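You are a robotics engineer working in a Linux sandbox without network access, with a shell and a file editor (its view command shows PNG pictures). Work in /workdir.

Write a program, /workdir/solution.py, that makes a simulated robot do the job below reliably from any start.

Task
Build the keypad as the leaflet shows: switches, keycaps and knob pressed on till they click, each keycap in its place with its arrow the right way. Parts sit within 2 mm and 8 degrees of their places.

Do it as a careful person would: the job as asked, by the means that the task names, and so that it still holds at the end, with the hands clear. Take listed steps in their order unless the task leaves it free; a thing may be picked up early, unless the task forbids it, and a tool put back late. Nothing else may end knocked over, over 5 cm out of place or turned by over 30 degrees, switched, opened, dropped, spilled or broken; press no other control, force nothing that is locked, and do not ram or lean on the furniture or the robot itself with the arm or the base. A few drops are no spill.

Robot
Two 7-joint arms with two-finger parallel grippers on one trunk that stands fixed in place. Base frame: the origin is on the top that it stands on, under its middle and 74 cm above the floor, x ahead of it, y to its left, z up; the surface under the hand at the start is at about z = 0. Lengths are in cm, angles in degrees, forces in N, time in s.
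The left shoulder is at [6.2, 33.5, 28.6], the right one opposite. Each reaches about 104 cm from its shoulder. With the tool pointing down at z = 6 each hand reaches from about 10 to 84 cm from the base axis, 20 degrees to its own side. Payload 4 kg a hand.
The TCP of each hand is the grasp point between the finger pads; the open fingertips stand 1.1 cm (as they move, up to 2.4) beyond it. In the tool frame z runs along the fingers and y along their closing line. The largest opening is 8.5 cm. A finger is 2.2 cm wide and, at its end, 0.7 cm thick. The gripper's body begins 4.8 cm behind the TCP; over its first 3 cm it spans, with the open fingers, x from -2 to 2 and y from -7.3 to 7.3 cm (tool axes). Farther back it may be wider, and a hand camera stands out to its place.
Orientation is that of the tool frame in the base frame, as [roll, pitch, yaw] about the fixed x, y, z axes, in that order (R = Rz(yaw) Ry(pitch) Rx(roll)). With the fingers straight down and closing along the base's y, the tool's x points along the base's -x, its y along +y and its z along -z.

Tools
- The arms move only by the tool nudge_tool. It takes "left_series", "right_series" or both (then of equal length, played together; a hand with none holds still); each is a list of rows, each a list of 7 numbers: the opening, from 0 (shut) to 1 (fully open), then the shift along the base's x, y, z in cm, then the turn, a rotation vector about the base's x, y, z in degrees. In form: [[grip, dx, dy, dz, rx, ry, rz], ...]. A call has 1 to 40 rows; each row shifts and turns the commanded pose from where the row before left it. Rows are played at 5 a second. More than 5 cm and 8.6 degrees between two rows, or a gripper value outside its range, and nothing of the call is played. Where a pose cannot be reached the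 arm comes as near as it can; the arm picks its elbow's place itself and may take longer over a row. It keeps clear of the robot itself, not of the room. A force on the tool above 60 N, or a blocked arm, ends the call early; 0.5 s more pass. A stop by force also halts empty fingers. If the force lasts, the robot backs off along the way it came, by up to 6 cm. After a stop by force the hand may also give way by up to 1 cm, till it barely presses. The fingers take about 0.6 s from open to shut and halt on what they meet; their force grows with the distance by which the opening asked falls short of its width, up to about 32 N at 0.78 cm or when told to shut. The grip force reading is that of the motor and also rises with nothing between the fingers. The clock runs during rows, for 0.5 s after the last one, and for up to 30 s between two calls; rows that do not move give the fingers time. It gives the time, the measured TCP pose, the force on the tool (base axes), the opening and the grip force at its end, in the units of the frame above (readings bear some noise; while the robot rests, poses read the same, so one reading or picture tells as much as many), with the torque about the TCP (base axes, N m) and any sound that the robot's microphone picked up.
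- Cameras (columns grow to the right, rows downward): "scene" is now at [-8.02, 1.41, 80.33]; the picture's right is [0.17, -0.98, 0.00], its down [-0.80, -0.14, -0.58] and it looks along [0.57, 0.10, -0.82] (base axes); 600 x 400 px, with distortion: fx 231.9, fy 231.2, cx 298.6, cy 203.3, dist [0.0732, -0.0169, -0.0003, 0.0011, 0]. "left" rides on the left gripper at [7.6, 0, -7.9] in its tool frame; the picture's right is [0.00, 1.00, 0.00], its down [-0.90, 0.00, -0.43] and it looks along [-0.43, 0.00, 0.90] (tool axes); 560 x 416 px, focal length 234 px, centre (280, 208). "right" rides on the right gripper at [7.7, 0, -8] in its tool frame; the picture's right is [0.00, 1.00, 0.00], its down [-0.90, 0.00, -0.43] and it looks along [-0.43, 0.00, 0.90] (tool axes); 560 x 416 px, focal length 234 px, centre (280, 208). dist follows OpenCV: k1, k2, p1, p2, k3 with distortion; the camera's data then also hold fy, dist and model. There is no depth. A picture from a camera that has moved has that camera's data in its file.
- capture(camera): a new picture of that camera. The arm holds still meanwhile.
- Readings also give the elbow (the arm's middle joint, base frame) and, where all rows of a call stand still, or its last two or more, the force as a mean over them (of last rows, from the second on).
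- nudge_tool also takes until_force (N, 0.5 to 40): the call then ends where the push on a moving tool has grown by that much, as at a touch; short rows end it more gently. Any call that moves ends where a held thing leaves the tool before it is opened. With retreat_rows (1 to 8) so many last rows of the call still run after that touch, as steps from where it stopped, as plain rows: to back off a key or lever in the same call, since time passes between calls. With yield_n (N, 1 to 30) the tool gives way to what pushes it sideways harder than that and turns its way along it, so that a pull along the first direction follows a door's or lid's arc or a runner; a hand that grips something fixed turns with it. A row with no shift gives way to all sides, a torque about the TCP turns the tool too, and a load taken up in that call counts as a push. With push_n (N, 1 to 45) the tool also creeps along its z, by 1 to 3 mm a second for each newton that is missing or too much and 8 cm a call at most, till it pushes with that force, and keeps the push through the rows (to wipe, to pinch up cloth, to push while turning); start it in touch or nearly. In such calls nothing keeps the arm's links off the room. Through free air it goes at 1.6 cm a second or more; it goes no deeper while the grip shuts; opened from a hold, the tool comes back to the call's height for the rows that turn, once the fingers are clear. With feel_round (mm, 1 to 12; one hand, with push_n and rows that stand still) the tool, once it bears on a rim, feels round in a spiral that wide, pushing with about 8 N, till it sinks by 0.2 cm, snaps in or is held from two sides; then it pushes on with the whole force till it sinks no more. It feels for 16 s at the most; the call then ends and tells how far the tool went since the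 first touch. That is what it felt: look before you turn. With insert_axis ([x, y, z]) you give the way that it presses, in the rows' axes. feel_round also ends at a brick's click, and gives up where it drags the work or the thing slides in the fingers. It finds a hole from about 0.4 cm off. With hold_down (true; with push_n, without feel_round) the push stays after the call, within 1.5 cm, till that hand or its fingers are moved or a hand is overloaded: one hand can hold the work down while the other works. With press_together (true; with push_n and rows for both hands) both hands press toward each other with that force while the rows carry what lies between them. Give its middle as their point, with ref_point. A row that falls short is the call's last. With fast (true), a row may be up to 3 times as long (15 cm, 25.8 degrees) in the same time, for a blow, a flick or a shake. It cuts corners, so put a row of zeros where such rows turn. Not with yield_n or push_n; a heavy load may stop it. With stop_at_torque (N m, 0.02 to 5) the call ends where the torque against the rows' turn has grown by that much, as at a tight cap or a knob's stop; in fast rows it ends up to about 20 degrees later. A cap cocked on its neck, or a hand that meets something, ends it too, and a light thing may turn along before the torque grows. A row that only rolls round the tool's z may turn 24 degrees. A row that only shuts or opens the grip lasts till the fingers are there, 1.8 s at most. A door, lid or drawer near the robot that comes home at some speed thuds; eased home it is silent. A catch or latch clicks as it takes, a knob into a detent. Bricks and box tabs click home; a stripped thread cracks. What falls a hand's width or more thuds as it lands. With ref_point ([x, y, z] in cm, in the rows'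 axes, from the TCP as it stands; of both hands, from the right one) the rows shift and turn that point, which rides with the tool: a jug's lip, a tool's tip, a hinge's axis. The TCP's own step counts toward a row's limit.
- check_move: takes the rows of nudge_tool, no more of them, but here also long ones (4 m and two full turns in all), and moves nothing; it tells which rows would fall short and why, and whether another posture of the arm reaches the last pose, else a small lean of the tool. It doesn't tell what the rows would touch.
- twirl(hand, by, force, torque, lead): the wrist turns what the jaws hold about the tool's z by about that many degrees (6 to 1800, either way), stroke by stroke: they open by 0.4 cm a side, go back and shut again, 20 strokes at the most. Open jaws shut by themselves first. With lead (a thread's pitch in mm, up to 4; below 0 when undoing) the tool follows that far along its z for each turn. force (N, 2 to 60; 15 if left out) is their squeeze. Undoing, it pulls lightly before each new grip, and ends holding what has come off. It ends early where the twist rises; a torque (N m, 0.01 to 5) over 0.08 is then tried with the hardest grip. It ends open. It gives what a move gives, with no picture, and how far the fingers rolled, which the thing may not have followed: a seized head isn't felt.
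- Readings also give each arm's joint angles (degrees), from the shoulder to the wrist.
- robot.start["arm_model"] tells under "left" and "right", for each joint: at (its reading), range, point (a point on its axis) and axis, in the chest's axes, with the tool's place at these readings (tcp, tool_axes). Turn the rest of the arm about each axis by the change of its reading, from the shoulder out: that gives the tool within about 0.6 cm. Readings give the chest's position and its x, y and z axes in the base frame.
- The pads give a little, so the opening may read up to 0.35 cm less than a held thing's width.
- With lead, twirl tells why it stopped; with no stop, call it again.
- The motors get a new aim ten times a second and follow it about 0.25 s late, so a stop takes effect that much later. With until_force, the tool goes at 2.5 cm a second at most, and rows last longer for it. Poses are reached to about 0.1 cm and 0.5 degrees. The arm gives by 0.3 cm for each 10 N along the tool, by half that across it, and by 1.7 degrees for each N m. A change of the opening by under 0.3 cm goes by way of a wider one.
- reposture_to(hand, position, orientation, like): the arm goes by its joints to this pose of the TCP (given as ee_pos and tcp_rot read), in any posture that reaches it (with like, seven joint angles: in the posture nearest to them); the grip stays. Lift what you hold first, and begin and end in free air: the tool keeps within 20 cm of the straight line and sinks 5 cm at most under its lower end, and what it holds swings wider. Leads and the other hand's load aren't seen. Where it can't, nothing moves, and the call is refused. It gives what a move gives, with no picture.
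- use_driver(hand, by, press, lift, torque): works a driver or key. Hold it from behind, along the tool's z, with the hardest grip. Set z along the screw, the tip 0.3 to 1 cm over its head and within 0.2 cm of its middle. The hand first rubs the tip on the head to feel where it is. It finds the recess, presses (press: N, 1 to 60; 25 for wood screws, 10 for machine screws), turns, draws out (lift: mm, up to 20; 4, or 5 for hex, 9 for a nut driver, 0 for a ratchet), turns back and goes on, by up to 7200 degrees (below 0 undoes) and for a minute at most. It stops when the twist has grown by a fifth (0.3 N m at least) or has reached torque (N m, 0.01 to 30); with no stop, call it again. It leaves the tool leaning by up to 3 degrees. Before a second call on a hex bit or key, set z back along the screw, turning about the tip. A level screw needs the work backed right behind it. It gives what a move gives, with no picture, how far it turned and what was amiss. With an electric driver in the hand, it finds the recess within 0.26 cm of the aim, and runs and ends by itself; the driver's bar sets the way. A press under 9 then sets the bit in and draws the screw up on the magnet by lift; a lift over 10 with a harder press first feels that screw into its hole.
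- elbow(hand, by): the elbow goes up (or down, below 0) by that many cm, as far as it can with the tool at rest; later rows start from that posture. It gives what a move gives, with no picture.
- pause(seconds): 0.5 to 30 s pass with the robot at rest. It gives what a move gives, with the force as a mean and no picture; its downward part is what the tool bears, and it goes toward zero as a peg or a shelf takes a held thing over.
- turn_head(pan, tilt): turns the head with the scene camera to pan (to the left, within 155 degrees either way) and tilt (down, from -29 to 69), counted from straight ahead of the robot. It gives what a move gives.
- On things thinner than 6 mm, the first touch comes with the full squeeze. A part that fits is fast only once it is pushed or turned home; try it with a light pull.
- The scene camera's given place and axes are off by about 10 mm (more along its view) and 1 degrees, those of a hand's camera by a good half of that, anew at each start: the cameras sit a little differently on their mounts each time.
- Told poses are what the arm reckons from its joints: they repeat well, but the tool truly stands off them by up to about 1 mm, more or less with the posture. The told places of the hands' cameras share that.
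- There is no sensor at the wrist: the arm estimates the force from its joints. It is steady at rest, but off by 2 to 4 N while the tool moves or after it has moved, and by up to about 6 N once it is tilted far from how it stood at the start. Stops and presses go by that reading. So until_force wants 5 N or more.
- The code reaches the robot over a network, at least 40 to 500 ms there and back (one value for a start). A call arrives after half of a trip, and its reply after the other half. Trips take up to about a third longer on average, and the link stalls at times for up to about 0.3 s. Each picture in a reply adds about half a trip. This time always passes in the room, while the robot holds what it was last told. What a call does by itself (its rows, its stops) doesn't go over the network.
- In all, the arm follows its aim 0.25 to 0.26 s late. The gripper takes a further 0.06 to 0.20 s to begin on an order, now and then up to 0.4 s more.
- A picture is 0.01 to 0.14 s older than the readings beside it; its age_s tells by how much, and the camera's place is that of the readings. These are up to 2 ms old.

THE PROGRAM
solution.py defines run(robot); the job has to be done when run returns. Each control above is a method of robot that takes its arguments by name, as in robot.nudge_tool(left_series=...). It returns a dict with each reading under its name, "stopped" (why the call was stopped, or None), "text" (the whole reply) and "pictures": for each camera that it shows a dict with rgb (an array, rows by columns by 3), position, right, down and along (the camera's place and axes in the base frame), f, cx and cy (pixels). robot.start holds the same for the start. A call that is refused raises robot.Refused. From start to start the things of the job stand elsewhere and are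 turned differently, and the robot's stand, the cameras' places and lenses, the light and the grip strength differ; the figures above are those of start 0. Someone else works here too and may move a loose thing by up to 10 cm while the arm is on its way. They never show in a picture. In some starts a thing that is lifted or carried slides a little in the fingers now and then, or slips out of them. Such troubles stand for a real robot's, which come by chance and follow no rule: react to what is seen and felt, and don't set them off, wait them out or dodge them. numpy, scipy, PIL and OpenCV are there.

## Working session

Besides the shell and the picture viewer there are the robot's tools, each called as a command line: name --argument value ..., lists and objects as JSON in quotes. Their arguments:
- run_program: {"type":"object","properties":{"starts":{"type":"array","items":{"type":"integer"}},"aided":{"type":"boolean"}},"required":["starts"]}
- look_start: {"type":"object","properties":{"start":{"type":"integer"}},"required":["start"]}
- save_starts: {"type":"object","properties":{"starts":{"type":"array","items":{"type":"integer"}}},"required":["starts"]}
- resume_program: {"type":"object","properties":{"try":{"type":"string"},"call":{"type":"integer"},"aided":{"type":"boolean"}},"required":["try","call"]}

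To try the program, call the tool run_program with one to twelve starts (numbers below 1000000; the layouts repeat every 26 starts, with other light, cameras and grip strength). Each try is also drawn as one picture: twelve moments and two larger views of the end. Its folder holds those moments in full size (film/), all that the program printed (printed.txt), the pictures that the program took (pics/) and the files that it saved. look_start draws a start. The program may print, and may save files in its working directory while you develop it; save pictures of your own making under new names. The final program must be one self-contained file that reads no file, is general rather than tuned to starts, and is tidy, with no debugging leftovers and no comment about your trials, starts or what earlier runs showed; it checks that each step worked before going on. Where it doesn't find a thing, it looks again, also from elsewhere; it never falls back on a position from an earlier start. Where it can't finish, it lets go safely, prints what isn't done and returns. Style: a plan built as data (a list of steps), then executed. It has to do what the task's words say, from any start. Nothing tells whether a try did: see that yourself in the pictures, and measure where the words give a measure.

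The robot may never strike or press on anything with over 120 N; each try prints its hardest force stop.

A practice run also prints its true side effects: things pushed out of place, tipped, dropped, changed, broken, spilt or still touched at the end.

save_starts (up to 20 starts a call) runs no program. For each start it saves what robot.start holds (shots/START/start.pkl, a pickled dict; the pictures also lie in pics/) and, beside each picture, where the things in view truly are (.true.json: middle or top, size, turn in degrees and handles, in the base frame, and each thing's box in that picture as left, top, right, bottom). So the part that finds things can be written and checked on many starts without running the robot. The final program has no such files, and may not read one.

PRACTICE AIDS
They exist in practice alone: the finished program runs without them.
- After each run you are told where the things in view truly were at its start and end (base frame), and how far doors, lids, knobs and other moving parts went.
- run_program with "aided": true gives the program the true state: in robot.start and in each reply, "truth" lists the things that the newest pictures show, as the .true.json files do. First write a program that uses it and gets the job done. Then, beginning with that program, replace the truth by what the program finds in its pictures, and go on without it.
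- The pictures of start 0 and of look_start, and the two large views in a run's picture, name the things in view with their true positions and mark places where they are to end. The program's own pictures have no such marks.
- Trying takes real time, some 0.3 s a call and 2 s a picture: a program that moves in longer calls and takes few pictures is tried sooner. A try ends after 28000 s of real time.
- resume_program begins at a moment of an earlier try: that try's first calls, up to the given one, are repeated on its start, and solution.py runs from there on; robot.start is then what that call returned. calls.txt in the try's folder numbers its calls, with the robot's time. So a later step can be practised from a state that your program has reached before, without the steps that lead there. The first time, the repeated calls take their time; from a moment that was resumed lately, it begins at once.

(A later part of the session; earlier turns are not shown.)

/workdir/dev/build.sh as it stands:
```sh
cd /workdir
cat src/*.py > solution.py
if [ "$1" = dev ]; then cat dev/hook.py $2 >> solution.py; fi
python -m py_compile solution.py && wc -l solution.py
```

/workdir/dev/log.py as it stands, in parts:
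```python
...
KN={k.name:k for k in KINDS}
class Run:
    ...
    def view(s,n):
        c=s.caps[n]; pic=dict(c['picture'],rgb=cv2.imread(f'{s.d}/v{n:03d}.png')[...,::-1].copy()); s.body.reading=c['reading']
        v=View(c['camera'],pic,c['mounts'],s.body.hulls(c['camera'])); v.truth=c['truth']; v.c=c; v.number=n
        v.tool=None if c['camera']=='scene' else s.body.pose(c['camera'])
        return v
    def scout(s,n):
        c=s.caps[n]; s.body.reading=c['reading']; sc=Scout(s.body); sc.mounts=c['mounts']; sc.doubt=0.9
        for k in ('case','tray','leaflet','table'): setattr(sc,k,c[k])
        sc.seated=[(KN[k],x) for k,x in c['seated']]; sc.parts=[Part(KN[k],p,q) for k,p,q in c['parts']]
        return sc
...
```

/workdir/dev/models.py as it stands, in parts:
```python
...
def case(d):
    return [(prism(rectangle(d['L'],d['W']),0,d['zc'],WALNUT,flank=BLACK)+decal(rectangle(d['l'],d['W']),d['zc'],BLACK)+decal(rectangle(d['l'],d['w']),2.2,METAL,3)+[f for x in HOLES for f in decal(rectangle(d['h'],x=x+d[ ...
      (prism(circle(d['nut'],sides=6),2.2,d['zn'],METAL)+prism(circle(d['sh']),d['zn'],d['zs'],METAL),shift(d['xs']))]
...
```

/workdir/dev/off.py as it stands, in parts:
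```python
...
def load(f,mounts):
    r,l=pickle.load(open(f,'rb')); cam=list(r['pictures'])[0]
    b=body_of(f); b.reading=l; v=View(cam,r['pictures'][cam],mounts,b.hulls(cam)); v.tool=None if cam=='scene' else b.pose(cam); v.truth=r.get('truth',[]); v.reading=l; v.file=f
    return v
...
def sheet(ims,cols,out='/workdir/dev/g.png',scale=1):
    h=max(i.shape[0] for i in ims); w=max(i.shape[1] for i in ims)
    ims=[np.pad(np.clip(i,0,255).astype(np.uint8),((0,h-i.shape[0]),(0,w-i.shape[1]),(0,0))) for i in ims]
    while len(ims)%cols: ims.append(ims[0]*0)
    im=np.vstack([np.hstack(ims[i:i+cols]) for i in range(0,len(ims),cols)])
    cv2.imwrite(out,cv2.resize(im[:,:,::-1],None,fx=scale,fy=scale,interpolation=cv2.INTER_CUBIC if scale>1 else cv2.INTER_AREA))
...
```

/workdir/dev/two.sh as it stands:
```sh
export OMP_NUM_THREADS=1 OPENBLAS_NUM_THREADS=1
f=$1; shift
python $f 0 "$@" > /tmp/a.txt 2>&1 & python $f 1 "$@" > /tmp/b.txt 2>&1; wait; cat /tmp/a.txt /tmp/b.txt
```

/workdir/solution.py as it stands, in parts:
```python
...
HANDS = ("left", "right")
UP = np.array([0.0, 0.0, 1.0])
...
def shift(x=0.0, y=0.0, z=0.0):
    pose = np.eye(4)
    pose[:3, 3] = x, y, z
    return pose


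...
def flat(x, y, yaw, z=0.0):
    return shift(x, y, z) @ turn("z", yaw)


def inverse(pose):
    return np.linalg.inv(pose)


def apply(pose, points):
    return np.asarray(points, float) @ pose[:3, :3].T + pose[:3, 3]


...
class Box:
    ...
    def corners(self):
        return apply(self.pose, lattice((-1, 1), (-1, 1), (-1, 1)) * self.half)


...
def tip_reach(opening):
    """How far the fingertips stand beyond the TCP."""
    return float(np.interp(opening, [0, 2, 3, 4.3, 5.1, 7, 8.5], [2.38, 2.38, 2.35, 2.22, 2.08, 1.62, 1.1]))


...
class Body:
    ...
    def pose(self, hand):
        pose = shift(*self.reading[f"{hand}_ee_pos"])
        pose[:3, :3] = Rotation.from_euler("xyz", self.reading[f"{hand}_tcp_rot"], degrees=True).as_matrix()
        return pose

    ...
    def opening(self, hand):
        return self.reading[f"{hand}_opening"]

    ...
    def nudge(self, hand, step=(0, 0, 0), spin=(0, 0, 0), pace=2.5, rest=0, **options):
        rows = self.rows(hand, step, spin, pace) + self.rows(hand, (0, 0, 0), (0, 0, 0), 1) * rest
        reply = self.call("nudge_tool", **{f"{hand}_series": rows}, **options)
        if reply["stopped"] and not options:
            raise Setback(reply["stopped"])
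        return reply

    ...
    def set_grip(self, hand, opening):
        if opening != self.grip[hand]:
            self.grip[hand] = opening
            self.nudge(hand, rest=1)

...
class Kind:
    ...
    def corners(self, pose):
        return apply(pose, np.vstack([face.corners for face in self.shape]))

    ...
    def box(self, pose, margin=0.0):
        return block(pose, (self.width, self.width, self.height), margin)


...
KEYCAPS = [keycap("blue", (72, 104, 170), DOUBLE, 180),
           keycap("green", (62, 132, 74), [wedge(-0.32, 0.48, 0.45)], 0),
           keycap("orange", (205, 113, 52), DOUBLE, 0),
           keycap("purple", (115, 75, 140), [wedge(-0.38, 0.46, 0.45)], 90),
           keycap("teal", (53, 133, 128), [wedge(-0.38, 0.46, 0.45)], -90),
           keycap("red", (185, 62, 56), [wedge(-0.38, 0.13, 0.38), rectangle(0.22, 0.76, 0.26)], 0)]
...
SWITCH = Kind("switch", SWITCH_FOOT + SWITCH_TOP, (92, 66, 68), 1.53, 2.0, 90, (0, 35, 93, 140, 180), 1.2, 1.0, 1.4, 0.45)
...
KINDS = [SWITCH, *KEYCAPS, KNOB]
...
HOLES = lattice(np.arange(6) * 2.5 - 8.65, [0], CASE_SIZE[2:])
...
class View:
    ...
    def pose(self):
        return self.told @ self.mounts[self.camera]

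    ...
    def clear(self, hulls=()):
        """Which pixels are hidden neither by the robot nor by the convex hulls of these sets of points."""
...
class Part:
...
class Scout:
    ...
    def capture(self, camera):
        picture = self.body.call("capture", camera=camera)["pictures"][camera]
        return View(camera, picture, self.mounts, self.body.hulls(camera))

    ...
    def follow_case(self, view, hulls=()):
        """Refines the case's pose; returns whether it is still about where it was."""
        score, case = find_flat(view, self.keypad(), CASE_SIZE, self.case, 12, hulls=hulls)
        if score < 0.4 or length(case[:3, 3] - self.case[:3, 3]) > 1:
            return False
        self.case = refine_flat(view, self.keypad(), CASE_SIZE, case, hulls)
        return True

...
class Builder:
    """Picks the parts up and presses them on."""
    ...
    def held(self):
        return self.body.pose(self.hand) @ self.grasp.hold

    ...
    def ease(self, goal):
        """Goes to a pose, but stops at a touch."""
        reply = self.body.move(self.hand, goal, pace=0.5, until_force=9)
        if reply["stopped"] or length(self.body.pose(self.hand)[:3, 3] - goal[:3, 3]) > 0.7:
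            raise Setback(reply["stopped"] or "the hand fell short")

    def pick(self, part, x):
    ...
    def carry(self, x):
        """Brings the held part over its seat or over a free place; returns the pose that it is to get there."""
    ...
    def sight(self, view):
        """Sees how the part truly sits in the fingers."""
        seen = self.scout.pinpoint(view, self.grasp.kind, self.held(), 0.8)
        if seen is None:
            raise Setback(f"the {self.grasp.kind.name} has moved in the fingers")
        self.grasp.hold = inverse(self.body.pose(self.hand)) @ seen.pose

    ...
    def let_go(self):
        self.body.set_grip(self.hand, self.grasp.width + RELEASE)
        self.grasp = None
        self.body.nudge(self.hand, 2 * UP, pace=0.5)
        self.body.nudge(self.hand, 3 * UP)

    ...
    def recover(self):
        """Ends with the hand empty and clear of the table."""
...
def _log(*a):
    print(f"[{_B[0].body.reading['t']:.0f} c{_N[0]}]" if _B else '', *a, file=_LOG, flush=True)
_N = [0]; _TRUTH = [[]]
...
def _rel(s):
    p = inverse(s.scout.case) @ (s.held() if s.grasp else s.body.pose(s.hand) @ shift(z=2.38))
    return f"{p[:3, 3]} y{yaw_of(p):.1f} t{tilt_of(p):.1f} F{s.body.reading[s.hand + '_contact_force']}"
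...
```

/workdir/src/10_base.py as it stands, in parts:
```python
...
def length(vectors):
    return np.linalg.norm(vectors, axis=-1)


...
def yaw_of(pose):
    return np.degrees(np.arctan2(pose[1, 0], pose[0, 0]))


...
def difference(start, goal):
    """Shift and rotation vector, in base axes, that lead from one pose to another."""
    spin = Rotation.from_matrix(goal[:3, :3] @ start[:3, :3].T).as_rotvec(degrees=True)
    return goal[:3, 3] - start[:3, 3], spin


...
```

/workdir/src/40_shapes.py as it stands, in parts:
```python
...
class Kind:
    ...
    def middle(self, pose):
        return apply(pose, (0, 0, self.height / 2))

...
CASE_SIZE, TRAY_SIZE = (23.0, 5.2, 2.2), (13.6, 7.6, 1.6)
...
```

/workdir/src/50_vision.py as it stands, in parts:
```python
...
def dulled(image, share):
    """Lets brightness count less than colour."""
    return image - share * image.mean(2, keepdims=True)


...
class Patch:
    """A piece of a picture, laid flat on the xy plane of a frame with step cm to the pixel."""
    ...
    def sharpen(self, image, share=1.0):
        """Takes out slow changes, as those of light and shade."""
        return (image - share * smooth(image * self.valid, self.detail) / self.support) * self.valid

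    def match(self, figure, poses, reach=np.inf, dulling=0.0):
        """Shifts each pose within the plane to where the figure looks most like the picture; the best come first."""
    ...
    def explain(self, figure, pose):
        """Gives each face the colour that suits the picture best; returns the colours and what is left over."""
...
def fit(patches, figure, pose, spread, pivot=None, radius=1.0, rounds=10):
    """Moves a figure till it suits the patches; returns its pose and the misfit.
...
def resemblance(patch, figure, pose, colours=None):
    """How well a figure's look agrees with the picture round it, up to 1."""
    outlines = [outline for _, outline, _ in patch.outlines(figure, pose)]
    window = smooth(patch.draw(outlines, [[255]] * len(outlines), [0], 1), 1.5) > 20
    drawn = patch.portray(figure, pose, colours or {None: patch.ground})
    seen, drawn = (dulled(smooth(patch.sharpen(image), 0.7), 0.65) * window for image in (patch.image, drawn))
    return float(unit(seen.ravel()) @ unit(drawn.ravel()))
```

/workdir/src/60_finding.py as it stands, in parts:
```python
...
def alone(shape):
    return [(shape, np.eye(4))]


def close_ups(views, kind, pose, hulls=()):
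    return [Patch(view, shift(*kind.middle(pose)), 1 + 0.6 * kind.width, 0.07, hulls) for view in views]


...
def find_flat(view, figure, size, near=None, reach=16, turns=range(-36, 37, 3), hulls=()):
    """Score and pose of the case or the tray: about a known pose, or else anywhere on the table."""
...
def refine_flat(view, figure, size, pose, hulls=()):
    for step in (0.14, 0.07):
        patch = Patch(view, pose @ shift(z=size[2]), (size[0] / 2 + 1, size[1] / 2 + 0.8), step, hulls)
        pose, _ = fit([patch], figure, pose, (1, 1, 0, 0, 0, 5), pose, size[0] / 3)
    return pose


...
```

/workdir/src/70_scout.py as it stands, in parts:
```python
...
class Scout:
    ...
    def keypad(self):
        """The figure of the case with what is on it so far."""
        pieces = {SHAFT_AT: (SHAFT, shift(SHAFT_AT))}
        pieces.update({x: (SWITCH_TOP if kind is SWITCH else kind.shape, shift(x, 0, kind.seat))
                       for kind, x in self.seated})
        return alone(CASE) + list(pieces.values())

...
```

```bash
cd /workdir
cat > dev/resume.py <<'E'
# python dev/resume.py rundir capnumber expfile -> solution.py with the state of that capture restored as builder()
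import sys,pickle,base64,zlib,os
d,n,exp=sys.argv[1:4]; c=pickle.load(open(f'/workdir/runs/{d}/caps.pkl','rb'))[int(n)]
st=pickle.load(open(f"/workdir/shots/{int(d.split('start')[1])%26}/start.pkl",'rb'))
c=dict(c,arm_model=st['arm_model']); c.pop('truth')
open('/workdir/dev/exp_state.py','w').write(f'''
import base64,zlib
_S=_pk.loads(zlib.decompress(base64.b64decode({base64.b64encode(zlib.compress(pickle.dumps(c)))!r})))
def builder(robot):
    robot.start={{**_S['reading'],**robot.start,'arm_model':_S['arm_model']}}
    b=Builder(robot); sc=b.scout; KN={{k.name:k for k in KINDS}}; sc.mounts.update(_S['mounts']); sc.doubt=0.9
    for k in ('case','tray','leaflet','table'): setattr(sc,k,_S[k])
    sc.seated=[(KN[k],x) for k,x in _S['seated']]; sc.parts=[Part(KN[k],p,q) for k,p,q in _S['parts']]; sc.focus=sc.case[:3,3]
    for h in HANDS: b.body.grip[h]=b.body.opening(h) if b.body.reading[h+'_grasp_force']<5 else 0
    _N[0]=_S['call']; b.hand=_S['camera']
    return b
'''+open(exp).read())
os.system('sh /workdir/dev/build.sh dev dev/exp_state.py'); print('resume at call',c['call'])
E
cat > dev/e1.py <<'E'
def fine(b, until, step=0.1, limit=0.9):
    body,h=b.body,b.hand; aim=body.pose(h)[2,3]; body.sounds.clear(); out=[]
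    for i in range(40):
        r=body.nudge(h,-step*UP,rest=0); aim-=step; give=body.pose(h)[2,3]-aim
        if give>0.08 or r.get('heard'): _log('     give',round(give,2),_rel(b),r[h+'_wrist_torque'],r.get('heard') or '')
        if r.get('heard'): out.append((r['heard'],round(give,2)))
        if until in body.sounds or give>limit: break
    print(until,out,'end',round(give,2))
def tips(b,kind,x,until,step=0.1,limit=0.9):
    body,hand=b.body,b.hand
    body.set_grip(hand,0); tool=body.pose(hand); top=apply(b.scout.case,(x,0,kind.seat+kind.height))
    tool=shift(*top-apply(tool,(0,0,tip_reach(0))))@tool
    for height in (1.5,0.6,0.25): b.ease(shift(z=height)@tool)
    fine(b,until,step,limit); body.nudge(hand,4*UP,pace=1); body.set_grip(hand,3); print('  after',body.sounds)
def run(robot):
    b=builder(robot); sc=b.scout; body=b.body
    sc.parts=[]; sc.seated.append((SWITCH,3.85))
    P=[(31.6,23.6,-60),(31,3.3,8),(24,28,-98),(29.2,28,-51),(36,26.8,21),(48.4,23.7,71)]
    sc.parts=[Part(k,flat(*p)) for k,p in zip(KEYCAPS,P)]
    for i,(part,x) in enumerate(zip(list(sc.parts),HOLES[:,0])):
        kind=part.kind; _log('=====',i)
        try:
            b.pick(part,x); seat=inverse(sc.case)@b.carry(x); v=sc.capture(b.hand)
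            with suppress(Setback): b.sight(v)
            sc.follow_case(v,[kind.box(b.held()).corners()])
            tool=sc.case@seat@inverse(b.grasp.hold)
            for height in (2.4,1.15,0.65,0.25): b.ease(shift(z=height)@tool)
            if i in (0,3): fine(b,'snap')
            elif i in (1,4): fine(b,'pop')
            b.let_go(); print(i,'let go',body.sounds)
            if i in (2,5,3): tips(b,kind,x,'pop')
            if 'pop' in body.sounds: tips(b,kind,x,'snap',0.3,2.0)
        except Setback as e: print(i,e); b.recover()
E
python dev/resume.py 014_start33 58 dev/e1.py; sed -n 253,257p runs/014_start33/calls.txt
```

```text
1650 solution.py
resume at call 255
253 613.5 s nudge_tool
254 614.6 s nudge_tool
255 614.8 s capture
256 619.4 s reposture_to
257 623.7 s reposture_to
```

resume_program --try "014_start33" --call 255 --aided true

```text
start 33: the program ran to its end; ended at 961 s after 229 calls; force stops 0; side effects: none; picture: runs/015_start33/film.png
truly, at the start (base frame, cm): keypad case middle [43.4, -13.9, 1.9], turned 102.0 degrees; key switch middle [44.5, -47.0, 1.0], turned 10.0 degrees; blue keycap middle [31.6, 23.6, 0.6], turned -60.0 degrees; key switch middle [44.3, -35.0, 1.8], turned 90.0 degrees; green keycap middle [31.0, 3.3, 0.6], turned 8.0 degrees; key switch middle [44.3, -30.8, 1.8], turned 90.0 degrees; orange keycap middle [24.0, 28.0, 0.6], turned -98.0 degrees; key switch middle [29.4, -44.3, 1.0], turned -139.0 degrees; purple keycap middle [29.2, 28.0, 0.6], turned -51.0 degrees; key switch middle [24.4, -29.3, 1.0], turned 101.0 degrees; teal keycap middle [36.0, 26.8, 0.6], turned 21.0 degrees; key switch middle [34.1, -28.8, 1.0], turned -101.0 degrees; red keycap middle [48.4, 23.7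, 0.6], turned 71.0 degrees; copper knob middle [49.1, 4.7, 0.9], turned 79.0 degrees; leaflet middle [17.7, 1.3, 13.3], turned 89.0 degrees
truly, at the end (base frame, cm): keypad case middle [43.4, -13.9, 1.9], turned 101.0 degrees; blue keycap middle [45.1, -22.4, 3.2], turned 101.0 degrees; key switch middle [42.7, -10.2, 2.4], turned 11.0 degrees; green keycap middle [44.7, -19.9, 3.2], turned 104.0 degrees; key switch middle [43.2, -12.6, 2.4], turned 103.0 degrees; orange keycap middle [44.1, -17.5, 3.2], turned 99.0 degrees; purple keycap middle [43.7, -15.1, 3.2], turned 100.0 degrees; key switch middle [44.7, -19.9, 2.4], turned -79.0 degrees; teal keycap middle [43.2, -12.6, 3.2], turned 100.0 degrees; key switch middle [45.1, -22.4, 2.4], turned 13.0 degrees; red keycap middle [42.7, -10.2, 3.2], turned 102.0 degrees; copper knob middle [49.1, 4.7, 0.9], turned 79.0 degrees; leaflet middle [17.7, 1.3, 13.3], turned 89.0 degrees
snap [('snap', np.float64(0.18))] end 0.18
0 let go ['snap']
pop [('snap', np.float64(0.12)), ('pop', np.float64(0.2))] end 0.2
1 let go ['snap', 'pop']
snap [] end 2.06
  after []
2 let go []
pop [('snap', np.float64(0.09))] end 0.96
  after ['snap']
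snap [('snap', np.float64(0.13))] end 0.13
3 let go ['snap']
pop [] end 0.91
  after []
pop [('snap', np.float64(0.12))] end 0.92
4 let go ['snap']
5 let go ['snap']
pop [('snap', np.float64(0.05))] end 0.98
  after ['snap']
```

```bash
cd /workdir; grep -E '=====|give' runs/015_start33/log.txt | awk '/=====/{n=0} {n++; if(n<9) print}' | cut -c1-150
```

```text
[615 c255] ===== 0
[654 c277]      give 0.1 [-8.73 -0.02  2.67] y-0.2 t0.3 F[-1.1, 2.4, 1.4] [-0.2, -0.01, 0.07] 
[655 c278]      give 0.18 [-8.73 -0.03  2.65] y-0.2 t0.3 F[-0.8, 2.0, 2.9] [-0.16, 0.03, 0.06] 
[656 c279]      give 0.18 [-8.75 -0.01  2.55] y-0.3 t0.3 F[-1.7, 1.7, 4.9] [-0.2, 0.01, 0.04] snap
[660 c282] ===== 1
[698 c303]      give 0.1 [-6.17 -0.    2.63] y0.2 t0.1 F[-1.6, 0.9, 4.0] [-0.01, -0.27, 0.23] 
[698 c304]      give 0.12 [-6.19 -0.01  2.55] y0.2 t0.2 F[-0.6, -0.6, 4.9] [0.15, -0.04, 0.24] snap
[700 c305]      give 0.2 [-6.17 -0.02  2.53] y0.2 t0.1 F[-1.5, -1.5, 6.1] [0.14, -0.14, 0.24] pop
[710 c313]      give 0.13 [-6.17 -0.01  3.85] y-0.4 t179.6 F[-2.2, 1.1, 2.7] [0.08, -0.29, 0.19] 
[711 c314]      give 0.39 [-6.16 -0.07  3.81] y-0.4 t179.5 F[-4.0, 0.8, 7.9] [-0.01, -0.36, 0.16] 
[712 c315]      give 0.64 [-6.16 -0.12  3.76] y-0.4 t179.3 F[-3.6, 0.1, 14.5] [-0.04, -0.21, 0.16] 
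[713 c316]      give 0.93 [-6.14 -0.14  3.75] y-0.4 t179.3 F[-5.2, -0.4, 18.4] [-0.05, -0.25, 0.17] 
[719 c322] ===== 2
[772 c356]      give 0.09 [-3.64  0.01  3.82] y176.9 t179.8 F[-1.3, -0.1, 5.0] [-0.05, -0.21, 0.07] snap
[773 c357]      give 0.18 [-3.64  0.01  3.81] y176.9 t179.8 F[-1.4, -0.2, 5.3] [-0.08, -0.17, 0.09] 
[774 c358]      give 0.28 [-3.64  0.    3.81] y176.9 t179.8 F[-1.2, -0.2, 7.1] [-0.12, -0.09, 0.09] 
[775 c359]      give 0.37 [-3.63 -0.01  3.8 ] y176.9 t179.8 F[-2.1, -0.5, 9.5] [-0.14, -0.12, 0.08] 
[776 c360]      give 0.47 [-3.64 -0.03  3.8 ] y176.9 t179.8 F[-3.0, -0.4, 12.3] [-0.15, -0.16, 0.08] 
[777 c361]      give 0.56 [-3.63 -0.04  3.79] y176.9 t179.8 F[-3.4, -1.2, 14.3] [-0.1, -0.14, 0.08] 
[778 c362]      give 0.67 [-3.62 -0.07  3.8 ] y176.9 t179.8 F[-3.8, -2.1, 15.9] [-0.03, -0.08, 0.09] 
[783 c367] ===== 3
[826 c390]      give 0.14 [-1.13 -0.03  2.66] y0.1 t0.0 F[-0.5, 0.1, 3.2] [0.1, 0.05, 0.04] 
[827 c391]      give 0.13 [-1.16 -0.02  2.55] y0.1 t0.1 F[-1.5, -0.7, 5.5] [0.16, 0.06, 0.05] snap
[839 c401]      give 0.12 [-1.14  0.    3.82] y178.3 t179.7 F[-1.6, 2.5, 4.6] [-0.28, -0.2, 0.0] 
[840 c402]      give 0.22 [-1.13 -0.01  3.82] y178.3 t179.7 F[-2.3, 2.0, 7.0] [-0.26, -0.17, 0.0] 
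[841 c403]      give 0.31 [-1.14 -0.02  3.81] y178.3 t179.7 F[-2.6, 1.3, 8.1] [-0.2, -0.15, -0.01] 
[842 c404]      give 0.41 [-1.13 -0.04  3.81] y178.3 t179.7 F[-3.0, 1.1, 10.2] [-0.23, -0.12, 0.02] 
[842 c405]      give 0.5 [-1.13 -0.06  3.8 ] y178.3 t179.6 F[-2.0, 1.0, 12.1] [-0.25, -0.12, 0.01] 
[849 c411] ===== 4
[896 c432]      give 0.14 [ 1.34 -0.07  2.69] y-0.0 t0.4 F[-1.5, 1.6, 4.0] [-0.23, -0.13, -0.04] 
[897 c433]      give 0.12 [ 1.38 -0.06  2.57] y-0.0 t0.4 F[-0.4, 2.3, 4.9] [-0.32, 0.07, -0.01] snap
[898 c434]      give 0.22 [ 1.37 -0.06  2.57] y-0.0 t0.4 F[-0.7, 2.3, 5.3] [-0.35, 0.04, -0.01] 
[899 c435]      give 0.32 [ 1.37 -0.06  2.57] y-0.0 t0.4 F[-2.2, 1.3, 9.7] [-0.36, 0.0, -0.02] 
[900 c436]      give 0.42 [ 1.37 -0.06  2.57] y-0.0 t0.4 F[-3.1, 1.3, 11.4] [-0.35, -0.04, -0.02] 
[900 c437]      give 0.52 [ 1.36 -0.07  2.57] y-0.0 t0.4 F[-3.7, 0.7, 13.9] [-0.34, -0.06, -0.02] 
[902 c438]      give 0.62 [ 1.36 -0.07  2.57] y-0.0 t0.4 F[-4.1, 0.5, 15.7] [-0.38, -0.01, -0.01] 
[908 c444] ===== 5
[949 c472]      give 0.05 [3.88 0.02 3.84] y179.1 t179.5 F[-0.4, 0.9, 4.4] [-0.08, -0.03, 0.2] snap
[950 c473]      give 0.14 [3.88 0.01 3.83] y179.1 t179.4 F[-1.5, 0.1, 6.6] [-0.07, -0.09, 0.19] 
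[950 c474]      give 0.24 [3.89 0.   3.83] y179.1 t179.4 F[-1.8, -0.2, 8.4] [-0.07, -0.06, 0.2] 
[951 c475]      give 0.33 [ 3.89 -0.02  3.82] y179.1 t179.4 F[-2.4, -1.4, 10.9] [0.04, -0.08, 0.18] 
[952 c476]      give 0.43 [ 3.9  -0.03  3.82] y179.1 t179.4 F[-2.5, -1.1, 11.0] [0.03, -0.08, 0.16] 
[953 c477]      give 0.52 [ 3.9  -0.04  3.81] y179.1 t179.4 F[-3.1, -1.5, 12.6] [0.0, -0.1, 0.17] 
[954 c478]      give 0.62 [ 3.91 -0.04  3.81] y179.1 t179.3 F[-2.3, -1.2, 14.3] [-0.05, -0.15, 0.18] 
```

```bash
cd /workdir
awk '/c20[4-9]\]|c2[1-6][0-9]\]/' runs/014_start51/log.txt | cut -c1-200
```

```text
[419 c206]   picked right work 0 tilt 0 0 op 1.56 [-0.03  0.    2.39]
[422 c207]     reposture_to stopped stopped (right hand): the held thing left the tool; the commanded pose is now the measured one heard None
[422 c207]   ! mount stopped (right hand): the held thing left the tool; the commanded pose is now the measured one
[422 c207] RECOVER False
[424 c209] MOUNT switch -6.15 cpu 53
[431 c213]  inspect v44 [46.44 -2.34  1.  ] []
[444 c217]  inspect v46 [ 53.9  -18.35   1.  ] ['switch [ 53.92 -18.33   1.  ] y46 t0 s0.95 true-est [-0.02 -0.07  0.  ] yaw -43.0 tilt 0']
[458 c221]   pinpoint v47 pick [-0.01  0.03  0.01] switch [ 53.94 -18.31   1.  ] y44 t0 s0.93 true-est [-0.04 -0.09  0.  ] yaw -43.0 tilt 0
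[466 c227]   picked right work 0 tilt 0 0 op 1.52 [-0.02 -0.    2.43]
[471 c229]   pinpoint v48 press_on None NONE true-est [-0.03 -0.    0.  ] yaw 58.0 tilt 1
[471 c229]   ! mount the switch has moved in the fingers
[471 c229] RECOVER True
[479 c233]   feel [ -3.98 -14.36   0.3 ] y-120.4 t0.3 F[0.7, 0.5, 1.3]
[482 c237]   felt True [ -4.01 -14.31  -0.  ] y-120.4 t0.3 F[0.3, 0.6, 3.7] ['snap']
[487 c241] MOUNT switch -6.15 cpu 62
[497 c245]  inspect v50 [ 52.04 -14.95   1.  ] ['switch [ 52.01 -15.02   1.  ] y29 t0 s0.97 true-est [-0.01  0.02  0.  ] yaw 118.0 tilt 0']
[506 c249]   pinpoint v51 pick [-0.01  0.05  0.02] switch [ 51.99 -14.97   1.  ] y28 t0 s0.87 true-est [ 0.01 -0.03  0.  ] yaw 118.0 tilt 0
[514 c255]   picked right work 0 tilt 0 0 op 1.56 [0.02 0.   2.33]
[524 c257]   pinpoint v52 press_on [-0.01  0.04  0.02] switch [57.65 -1.57  6.32] y-121 t0 s0.70 true-est [ 0.05 -0.03 -0.02] yaw -32.0 tilt 1
[524 c257]   case False [62.88 -4.77  0.  ] -31.16 [([62.9, -4.8, 1.9], -31.0)]
[527 c259] find_case v53 [62.82 -4.78] 54 cpu 68
[539 c261]   pinpoint v54 press_on None NONE true-est [ 0.04 -0.1  -0.13] yaw 149.0 tilt 1
[539 c261]   ! mount the switch has moved in the fingers
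[539 c261] RECOVER True
[549 c267]   feel [-19.45  -6.12   0.34] y-179.7 t0.1 F[-0.6, 0.8, 2.4]
```

```bash
cd /workdir && cat > dev/t24.py <<'E'
exec(open('dev/log.py').read())
r=Run('014_start51')
for n in (43,44): print(n,[(x['name'],x['centre'],x['yaw'],x['tilt']) for x in r.caps[n]['truth'] if 'switch' in x['name']])
ims=[r.view(n).rgb for n in (43,44,52,53)]
sheet(ims,2)
E
python dev/t24.py
```

```text
43 [('key switch', [55.5, -0.3, 2.4], 149.0, 0), ('key switch', [53.9, -18.4, 1.0], -43.0, 0), ('key switch', [47.3, -8.3, 0.8], 131.0, 92), ('key switch', [38.7, -24.7, 1.0], -29.0, 0), ('key switch', [45.1, -30.0, 1.8], 90.0, 0), ('key switch', [45.1, -25.8, 1.8], 90.0, 0)]
44 [('key switch', [55.5, -0.3, 2.4], 149.0, 0), ('key switch', [53.9, -18.4, 1.0], -43.0, 0), ('key switch', [47.3, -8.3, 0.8], 131.0, 92), ('key switch', [38.7, -24.7, 1.0], -29.0, 0), ('key switch', [45.1, -30.0, 1.8], 90.0, 0), ('key switch', [45.1, -25.8, 1.8], 90.0, 0)]
```

View /workdir/dev/g.png

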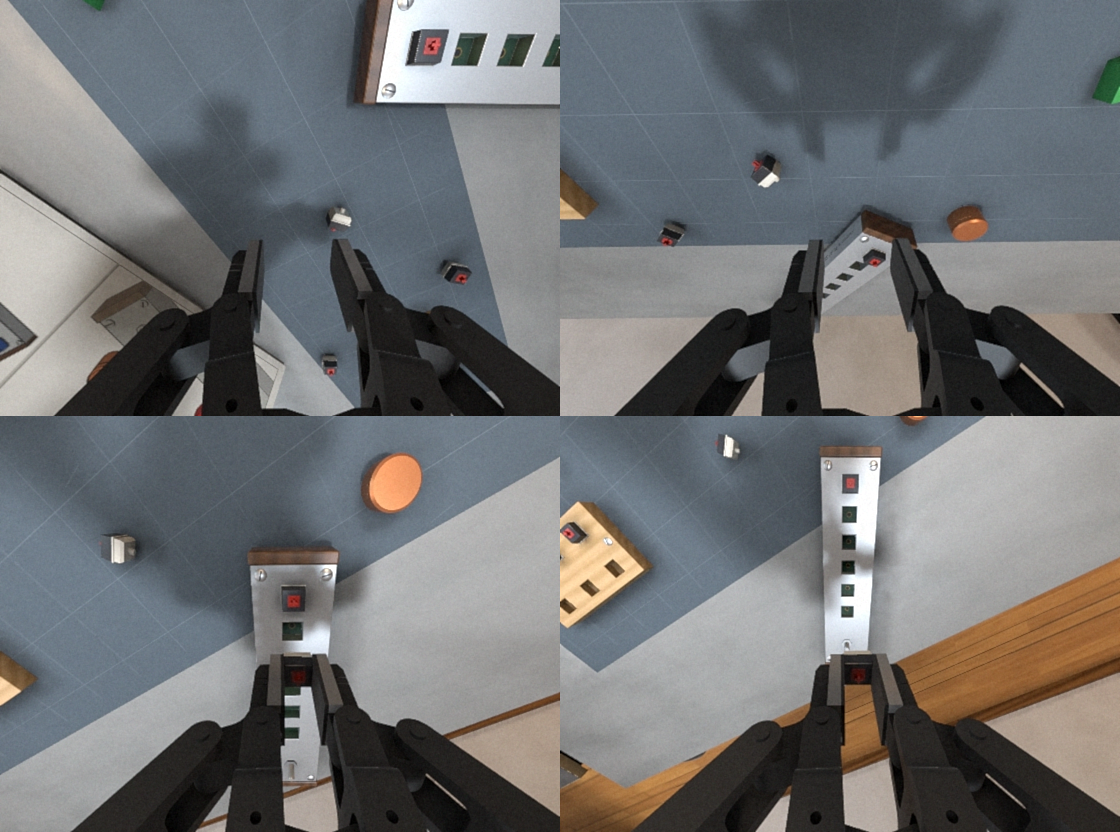

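```bash
cd /workdir && cat > dev/t25.py <<'E'
exec(open('dev/log.py').read())
for d in sys.argv[2:][int(sys.argv[1])::2]:
    r=Run(d); out=[]
    for n,c in enumerate(r.caps):
        if c['held'] and c['who'][-1] in('press_on','run'):
            v=r.view(n); kind=KN[c['held'][0]]; p0=v.tool@c['held'][1]; fig=alone(kind.shape); sc=r.scout(n)
            cp=close_ups([v],kind,p0); piv=shift(*kind.middle(p0))@shift(*-v.tool[:3,3])@v.tool
            res=[fit(cp,fig,piv@shift(dx)@inverse(piv)@p0,(1,0.1,0,0,0,0),piv) for dx in (0,-.3,.3)]
            ds=[(kind.middle(p)-kind.middle(p0))@v.tool[:3,:3] for p,m in res]
            p=res[0][0]
            q,m=fit(cp,fig,p,(1,0.1,0.5,0,15,0),piv); e=difference(inverse(v.tool)@p0@shift(z=kind.height/2),inverse(v.tool)@q@shift(z=kind.height/2))
            hull=[kind.box(p0).corners()]
            s,case=find_flat(v,sc.keypad(),CASE_SIZE,sc.case,12,hulls=hull); case=refine_flat(v,sc.keypad(),CASE_SIZE,case,hull)
            pa=Patch(v,case@shift(z=2.2),(12.5,3.4),0.14,hull)
            print(r.start,n,kind.name[:4],np.round([d[0] for d in ds],2),round(ds[0][1],2),[round(m-res[0][1]) for p,m in res[1:]],'res %.2f %.2f'%(resemblance(cp[0],fig,p),resemblance(cp[0],fig,p,cp[0].explain(fig,p)[0])),'free',e[0][[0,2]].round(2),e[1][1].round(),'case %.2f %.2f d%.2f'%(s,resemblance(pa,sc.keypad(),case),length(case[:3,3]-sc.case[:3,3])))
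E
sh dev/two.sh dev/t25.py 014_start51 014_start44 015_start33 014_start33
```

```text
51 22 swit [-0.08 -0.15  0.29] 0.04 [-32, 265] res 0.08 0.86 free [-0.14  0.12] 5.0 case 0.70 0.89 d0.01
51 26 swit [-0.1  -0.12  0.3 ] 0.04 [4, 223] res 0.17 0.89 free [-0.09 -0.04] -0.0 case 0.69 0.88 d0.02
51 30 swit [ 0.08 -0.2   0.09] -0.02 [436, 1] res 0.55 0.94 free [0.05 0.03] -0.0 case 0.82 0.87 d0.02
51 35 swit [ 0.   -0.28  0.3 ] 0.03 [195, 175] res 0.37 0.87 free [ 0.09 -0.16] -2.0 case 0.66 0.89 d0.06
51 39 swit [-0.08 -0.3   0.44] 0.04 [215, 51] res 0.36 0.92 free [-0.01 -0.09] 1.0 case 0.66 0.89 d0.07
51 48 swit [-0.09 -0.16  0.43] 0.06 [20, 69] res 0.19 0.88 free [ 0.05 -0.16] 3.0 case 0.66 0.90 d0.08
51 52 swit [-0.05 -0.3   0.29] -0.01 [163, 391] res 0.57 0.83 free [-0.01 -0.08] -2.0 case 0.39 0.80 d0.03
51 54 swit [ 0.07 -0.19  0.12] 0.03 [214, -2] res 0.34 0.90 free [ 0.25 -0.18] 2.0 case 0.68 0.89 d0.02
51 58 swit [-0.02 -0.26  0.2 ] 0.05 [234, 229] res 0.24 0.89 free [ 0.17 -0.24] 1.0 case 0.67 0.89 d0.03
51 62 swit [-0.03 -0.35  0.42] 0.01 [187, 111] res 0.43 0.89 free [ 0.02 -0.08] 1.0 case 0.69 0.90 d0.02
51 66 swit [-0.01 -0.31  0.3 ] 0.04 [88, 143] res 0.45 0.75 free [ 0.13 -0.19] 2.0 case 0.70 0.79 d0.05
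33 1 blue [-0.03 -0.04  0.4 ] 0.03 [1, 587] res 0.64 0.86 free [-0.06  0.06] 2.0 case 0.64 0.91 d0.01
33 3 gree [0.05 0.05 0.05] 0.0 [-1, -2] res 0.79 0.92 free [ 0.1  -0.03] 3.0 case 0.64 0.90 d0.01
33 5 oran [-0.04 -0.05  0.36] -0.02 [-4, 598] res 0.60 0.87 free [-0. -0.] 4.0 case 0.43 0.57 d0.06
33 7 purp [-0.   -0.06  0.01] 0.02 [-19, 3] res 0.51 0.84 free [ 0.37 -0.4 ] 7.0 case 0.39 0.40 d0.04
33 9 teal [-0.1  -0.12 -0.07] -0.01 [5, 38] res 0.56 0.86 free [ 0.23 -0.32] 6.0 case 0.32 0.29 d0.06
33 11 red  [-0.04 -0.05  0.47] -0.02 [2, 724] res 0.57 0.84 free [-0.18  0.19] 5.0 case 0.31 0.27 d2.54
44 22 swit [-0.07 -0.07  0.38] 0.01 [2, 251] res 0.51 0.87 free [-0.03 -0.05] 0.0 case 0.74 0.81 d0.13
44 27 swit [-0.04 -0.31  0.39] 0.01 [292, 320] res 0.58 0.83 free [ 0.11 -0.19] 1.0 case 0.69 0.80 d0.11
44 32 swit [-0.1  -0.27  0.34] 0.03 [14, 166] res 0.51 0.70 free [ 0.22 -0.55] -7.0 case 0.64 0.79 d0.10
44 36 swit [-0.09 -0.25  0.36] 0.01 [46, 191] res 0.53 0.71 free [ 0.21 -0.5 ] -6.0 case 0.66 0.79 d0.02
44 40 swit [-0.01 -0.32  0.44] 0.01 [77, 108] res 0.50 0.70 free [ 0.3  -0.55] -7.0 case 0.66 0.79 d0.04
44 44 swit [-0.07 -0.26  0.39] 0.02 [15, 86] res 0.42 0.60 free [ 0.33 -0.65] -6.0 case 0.68 0.82 d0.01
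44 48 swit [ 0.03 -0.24  0.19] 0.03 [279, 99] res 0.52 0.85 free [ 0.25 -0.27] -3.0 case 0.52 0.83 d0.02
44 53 swit [-0.05 -0.2   0.4 ] 0.01 [8, 162] res 0.57 0.76 free [ 0.32 -0.59] -4.0 case 0.63 0.80 d0.02
44 57 swit [-0.01 -0.32  0.38] 0.01 [158, 210] res 0.54 0.85 free [ 0.09 -0.23] -6.0 case 0.57 0.85 d0.02
44 69 swit [-0.11 -0.11  0.33] 0.03 [0, 694] res 0.58 0.95 free [-0.11  0.  ] 2.0 case 0.59 0.82 d0.07
44 109 swit [ 0.01 -0.3   0.09] 0.03 [413, 192] res 0.58 0.89 free [ 0.03 -0.  ] 4.0 case 0.63 0.81 d0.16
44 114 blue [-0.   -0.44  0.1 ] 0.02 [599, 254] res 0.53 0.90 free [-0.11  0.16] 3.0 case 0.66 0.67 d0.01
44 205 blue [-0.1  -0.1   0.24] 0.04 [-1, 563] res 0.63 0.81 free [-0.18  0.11] 2.0 case 0.52 0.78 d0.16
44 226 blue [-0.   -0.02  0.12] -0.01 [40, 325] res 0.53 0.88 free [-0.14  0.18] 2.0 case 0.64 0.65 d0.17
33 22 swit [-0.   -0.3   0.46] 0.0 [208, 250] res 0.58 0.80 free [-0.  0.] 0.0 case 0.69 0.92 d0.01
33 27 swit [ 0.07 -0.23  0.11] -0.03 [464, 20] res 0.65 0.92 free [0.02 0.09] 2.0 case 0.63 0.86 d0.13
33 32 swit [-0.03 -0.16  0.45] 0.02 [100, 353] res 0.66 0.84 free [-0.   -0.04] -0.0 case 0.61 0.88 d0.12
33 37 swit [-0.02 -0.33  0.47] 0.02 [215, 295] res 0.69 0.86 free [ 0.04 -0.07] 2.0 case 0.56 0.84 d0.00
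33 52 swit [-0.02 -0.21  0.45] 0.04 [178, 333] res 0.69 0.85 free [ 0.05 -0.09] 1.0 case 0.51 0.82 d0.05
33 57 swit [-0.   -0.29  0.11] 0.0 [402, 282] res 0.55 0.94 free [ 0.03 -0.03] 2.0 case 0.65 0.87 d0.04
33 62 blue [-0.02 -0.45  0.42] 0.0 [616, 589] res 0.65 0.88 free [-0.07  0.08] 2.0 case 0.65 0.91 d0.00
33 69 blue [-0.13 -0.13  0.3 ] 0.06 [0, 620] res 0.64 0.87 free [-0.12  0.02] 3.0 case 0.63 0.87 d0.03
```

```bash
cd /workdir && cat > dev/t26.py <<'E'
exec(open('dev/log.py').read())
R={}
ims=[]
for d in sys.argv[1:]:
    r=Run(d)
    for n,c in enumerate(r.caps):
        if c['held'] and c['who'][-1] in('press_on','run'):
            v=r.view(n); kind=KN[c['held'][0]]; p0=v.tool@c['held'][1]; fig=alone(kind.shape)
            for det in (4,8):
              pa=Patch(v,flat(*kind.middle(p0)[:2],yaw_of(v.tool),kind.middle(p0)[2]),3.2,0.05,detail=det)
              for dull in (0.65,0.85,1.0):
                s,p=pa.match(fig,[p0],0.7,dull)[0]
                R.setdefault((kind.name[-6:],det,dull),[]).append([s,*((p[:3,3]-p0[:3,3])@v.tool[:3,:2])])
            if n%2==0: ims.append(128+4*dulled(pa.sharpen(pa.image),1)[15:-15,15:-15])
for k,a in R.items():
    a=np.array(a); print(k,len(a),'score',a[:,0].min().round(2),np.median(a[:,0]).round(2),'dx',a[:,1].mean().round(2),a[:,1].std().round(3),a[:,1].min().round(2),a[:,1].max().round(2),'dy',a[:,2].mean().round(2),a[:,2].std().round(3))
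sheet(ims[:20],10,scale=1)
E
python dev/t26.py 014_start51 014_start44 015_start33 014_start33
```

```text
('switch', 4, 0.65) 28 score 0.2 0.42 dx -0.01 0.075 -0.1 0.2 dy 0.01 0.031
('switch', 4, 0.85) 28 score 0.12 0.41 dx -0.01 0.102 -0.15 0.25 dy -0.01 0.076
('switch', 4, 1.0) 28 score 0.14 0.41 dx -0.09 0.209 -0.65 0.25 dy -0.03 0.083
('switch', 8, 0.65) 28 score 0.27 0.49 dx 0.0 0.076 -0.1 0.15 dy 0.01 0.034
('switch', 8, 0.85) 28 score 0.21 0.47 dx 0.02 0.103 -0.1 0.25 dy 0.01 0.034
('switch', 8, 1.0) 28 score 0.21 0.48 dx -0.02 0.168 -0.65 0.25 dy 0.01 0.035
('keycap', 4, 0.65) 11 score 0.37 0.47 dx -0.06 0.056 -0.15 0.05 dy 0.01 0.031
('keycap', 4, 0.85) 11 score 0.38 0.41 dx -0.05 0.052 -0.15 0.05 dy 0.0 0.04
('keycap', 4, 1.0) 11 score 0.37 0.4 dx -0.05 0.052 -0.15 0.05 dy -0.0 0.048
('keycap', 8, 0.65) 11 score 0.42 0.51 dx -0.05 0.057 -0.15 0.05 dy 0.01 0.036
('keycap', 8, 0.85) 11 score 0.4 0.48 dx -0.05 0.045 -0.1 0.05 dy 0.01 0.036
('keycap', 8, 1.0) 11 score 0.38 0.48 dx -0.04 0.046 -0.1 0.05 dy 0.01 0.047
```

```bash
cd /workdir && cat > /tmp/q.py <<'E'
exec(open('dev/off.py').read())
LAY=pickle.load(open('dev/layouts.pkl','rb'))
o=[]
for n,T in sorted(LAY.items()):
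    tb=MOUNTS[n+26]['table']; f=lambda p:cv2.pointPolygonTest(tb,(float(p[0]),float(p[1])),True)
    o.append((n,[round(f(x['centre'])) for x in T if 'bottle' in x['name']],round(min(f(x['centre']) for x in T if any(k in x['name'] for k in('key','knob')))),round(min(f((6,33)),f((6,-33))))))
print(o)
E
python /tmp/q.py
```

```text
[(0, [-10], 12, 5), (1, [-17], 19, 12), (2, [-11], 11, 0), (3, [-11], 14, 2), (4, [18], 10, 3), (5, [-9], 11, -13), (6, [-11], 6, 4), (7, [-12], 7, -11), (8, [-11], 11, 14), (9, [-9], 18, 14), (10, [-14], 12, 0), (11, [-12], 9, 1), (12, [-7], 12, 2), (13, [], 12, 4), (14, [5], 10, 5), (15, [-11], 15, 13), (16, [-11], 12, 4), (17, [-9], 13, 3), (18, [-10], 6, -12), (19, [-9], 12, 6), (20, [-13], 13, 4), (21, [0], 14, 5), (22, [-12], 7, -15), (23, [-13], 10, 2), (24, [-10], 13, 2), (25, [-10], 12, -9)]
```

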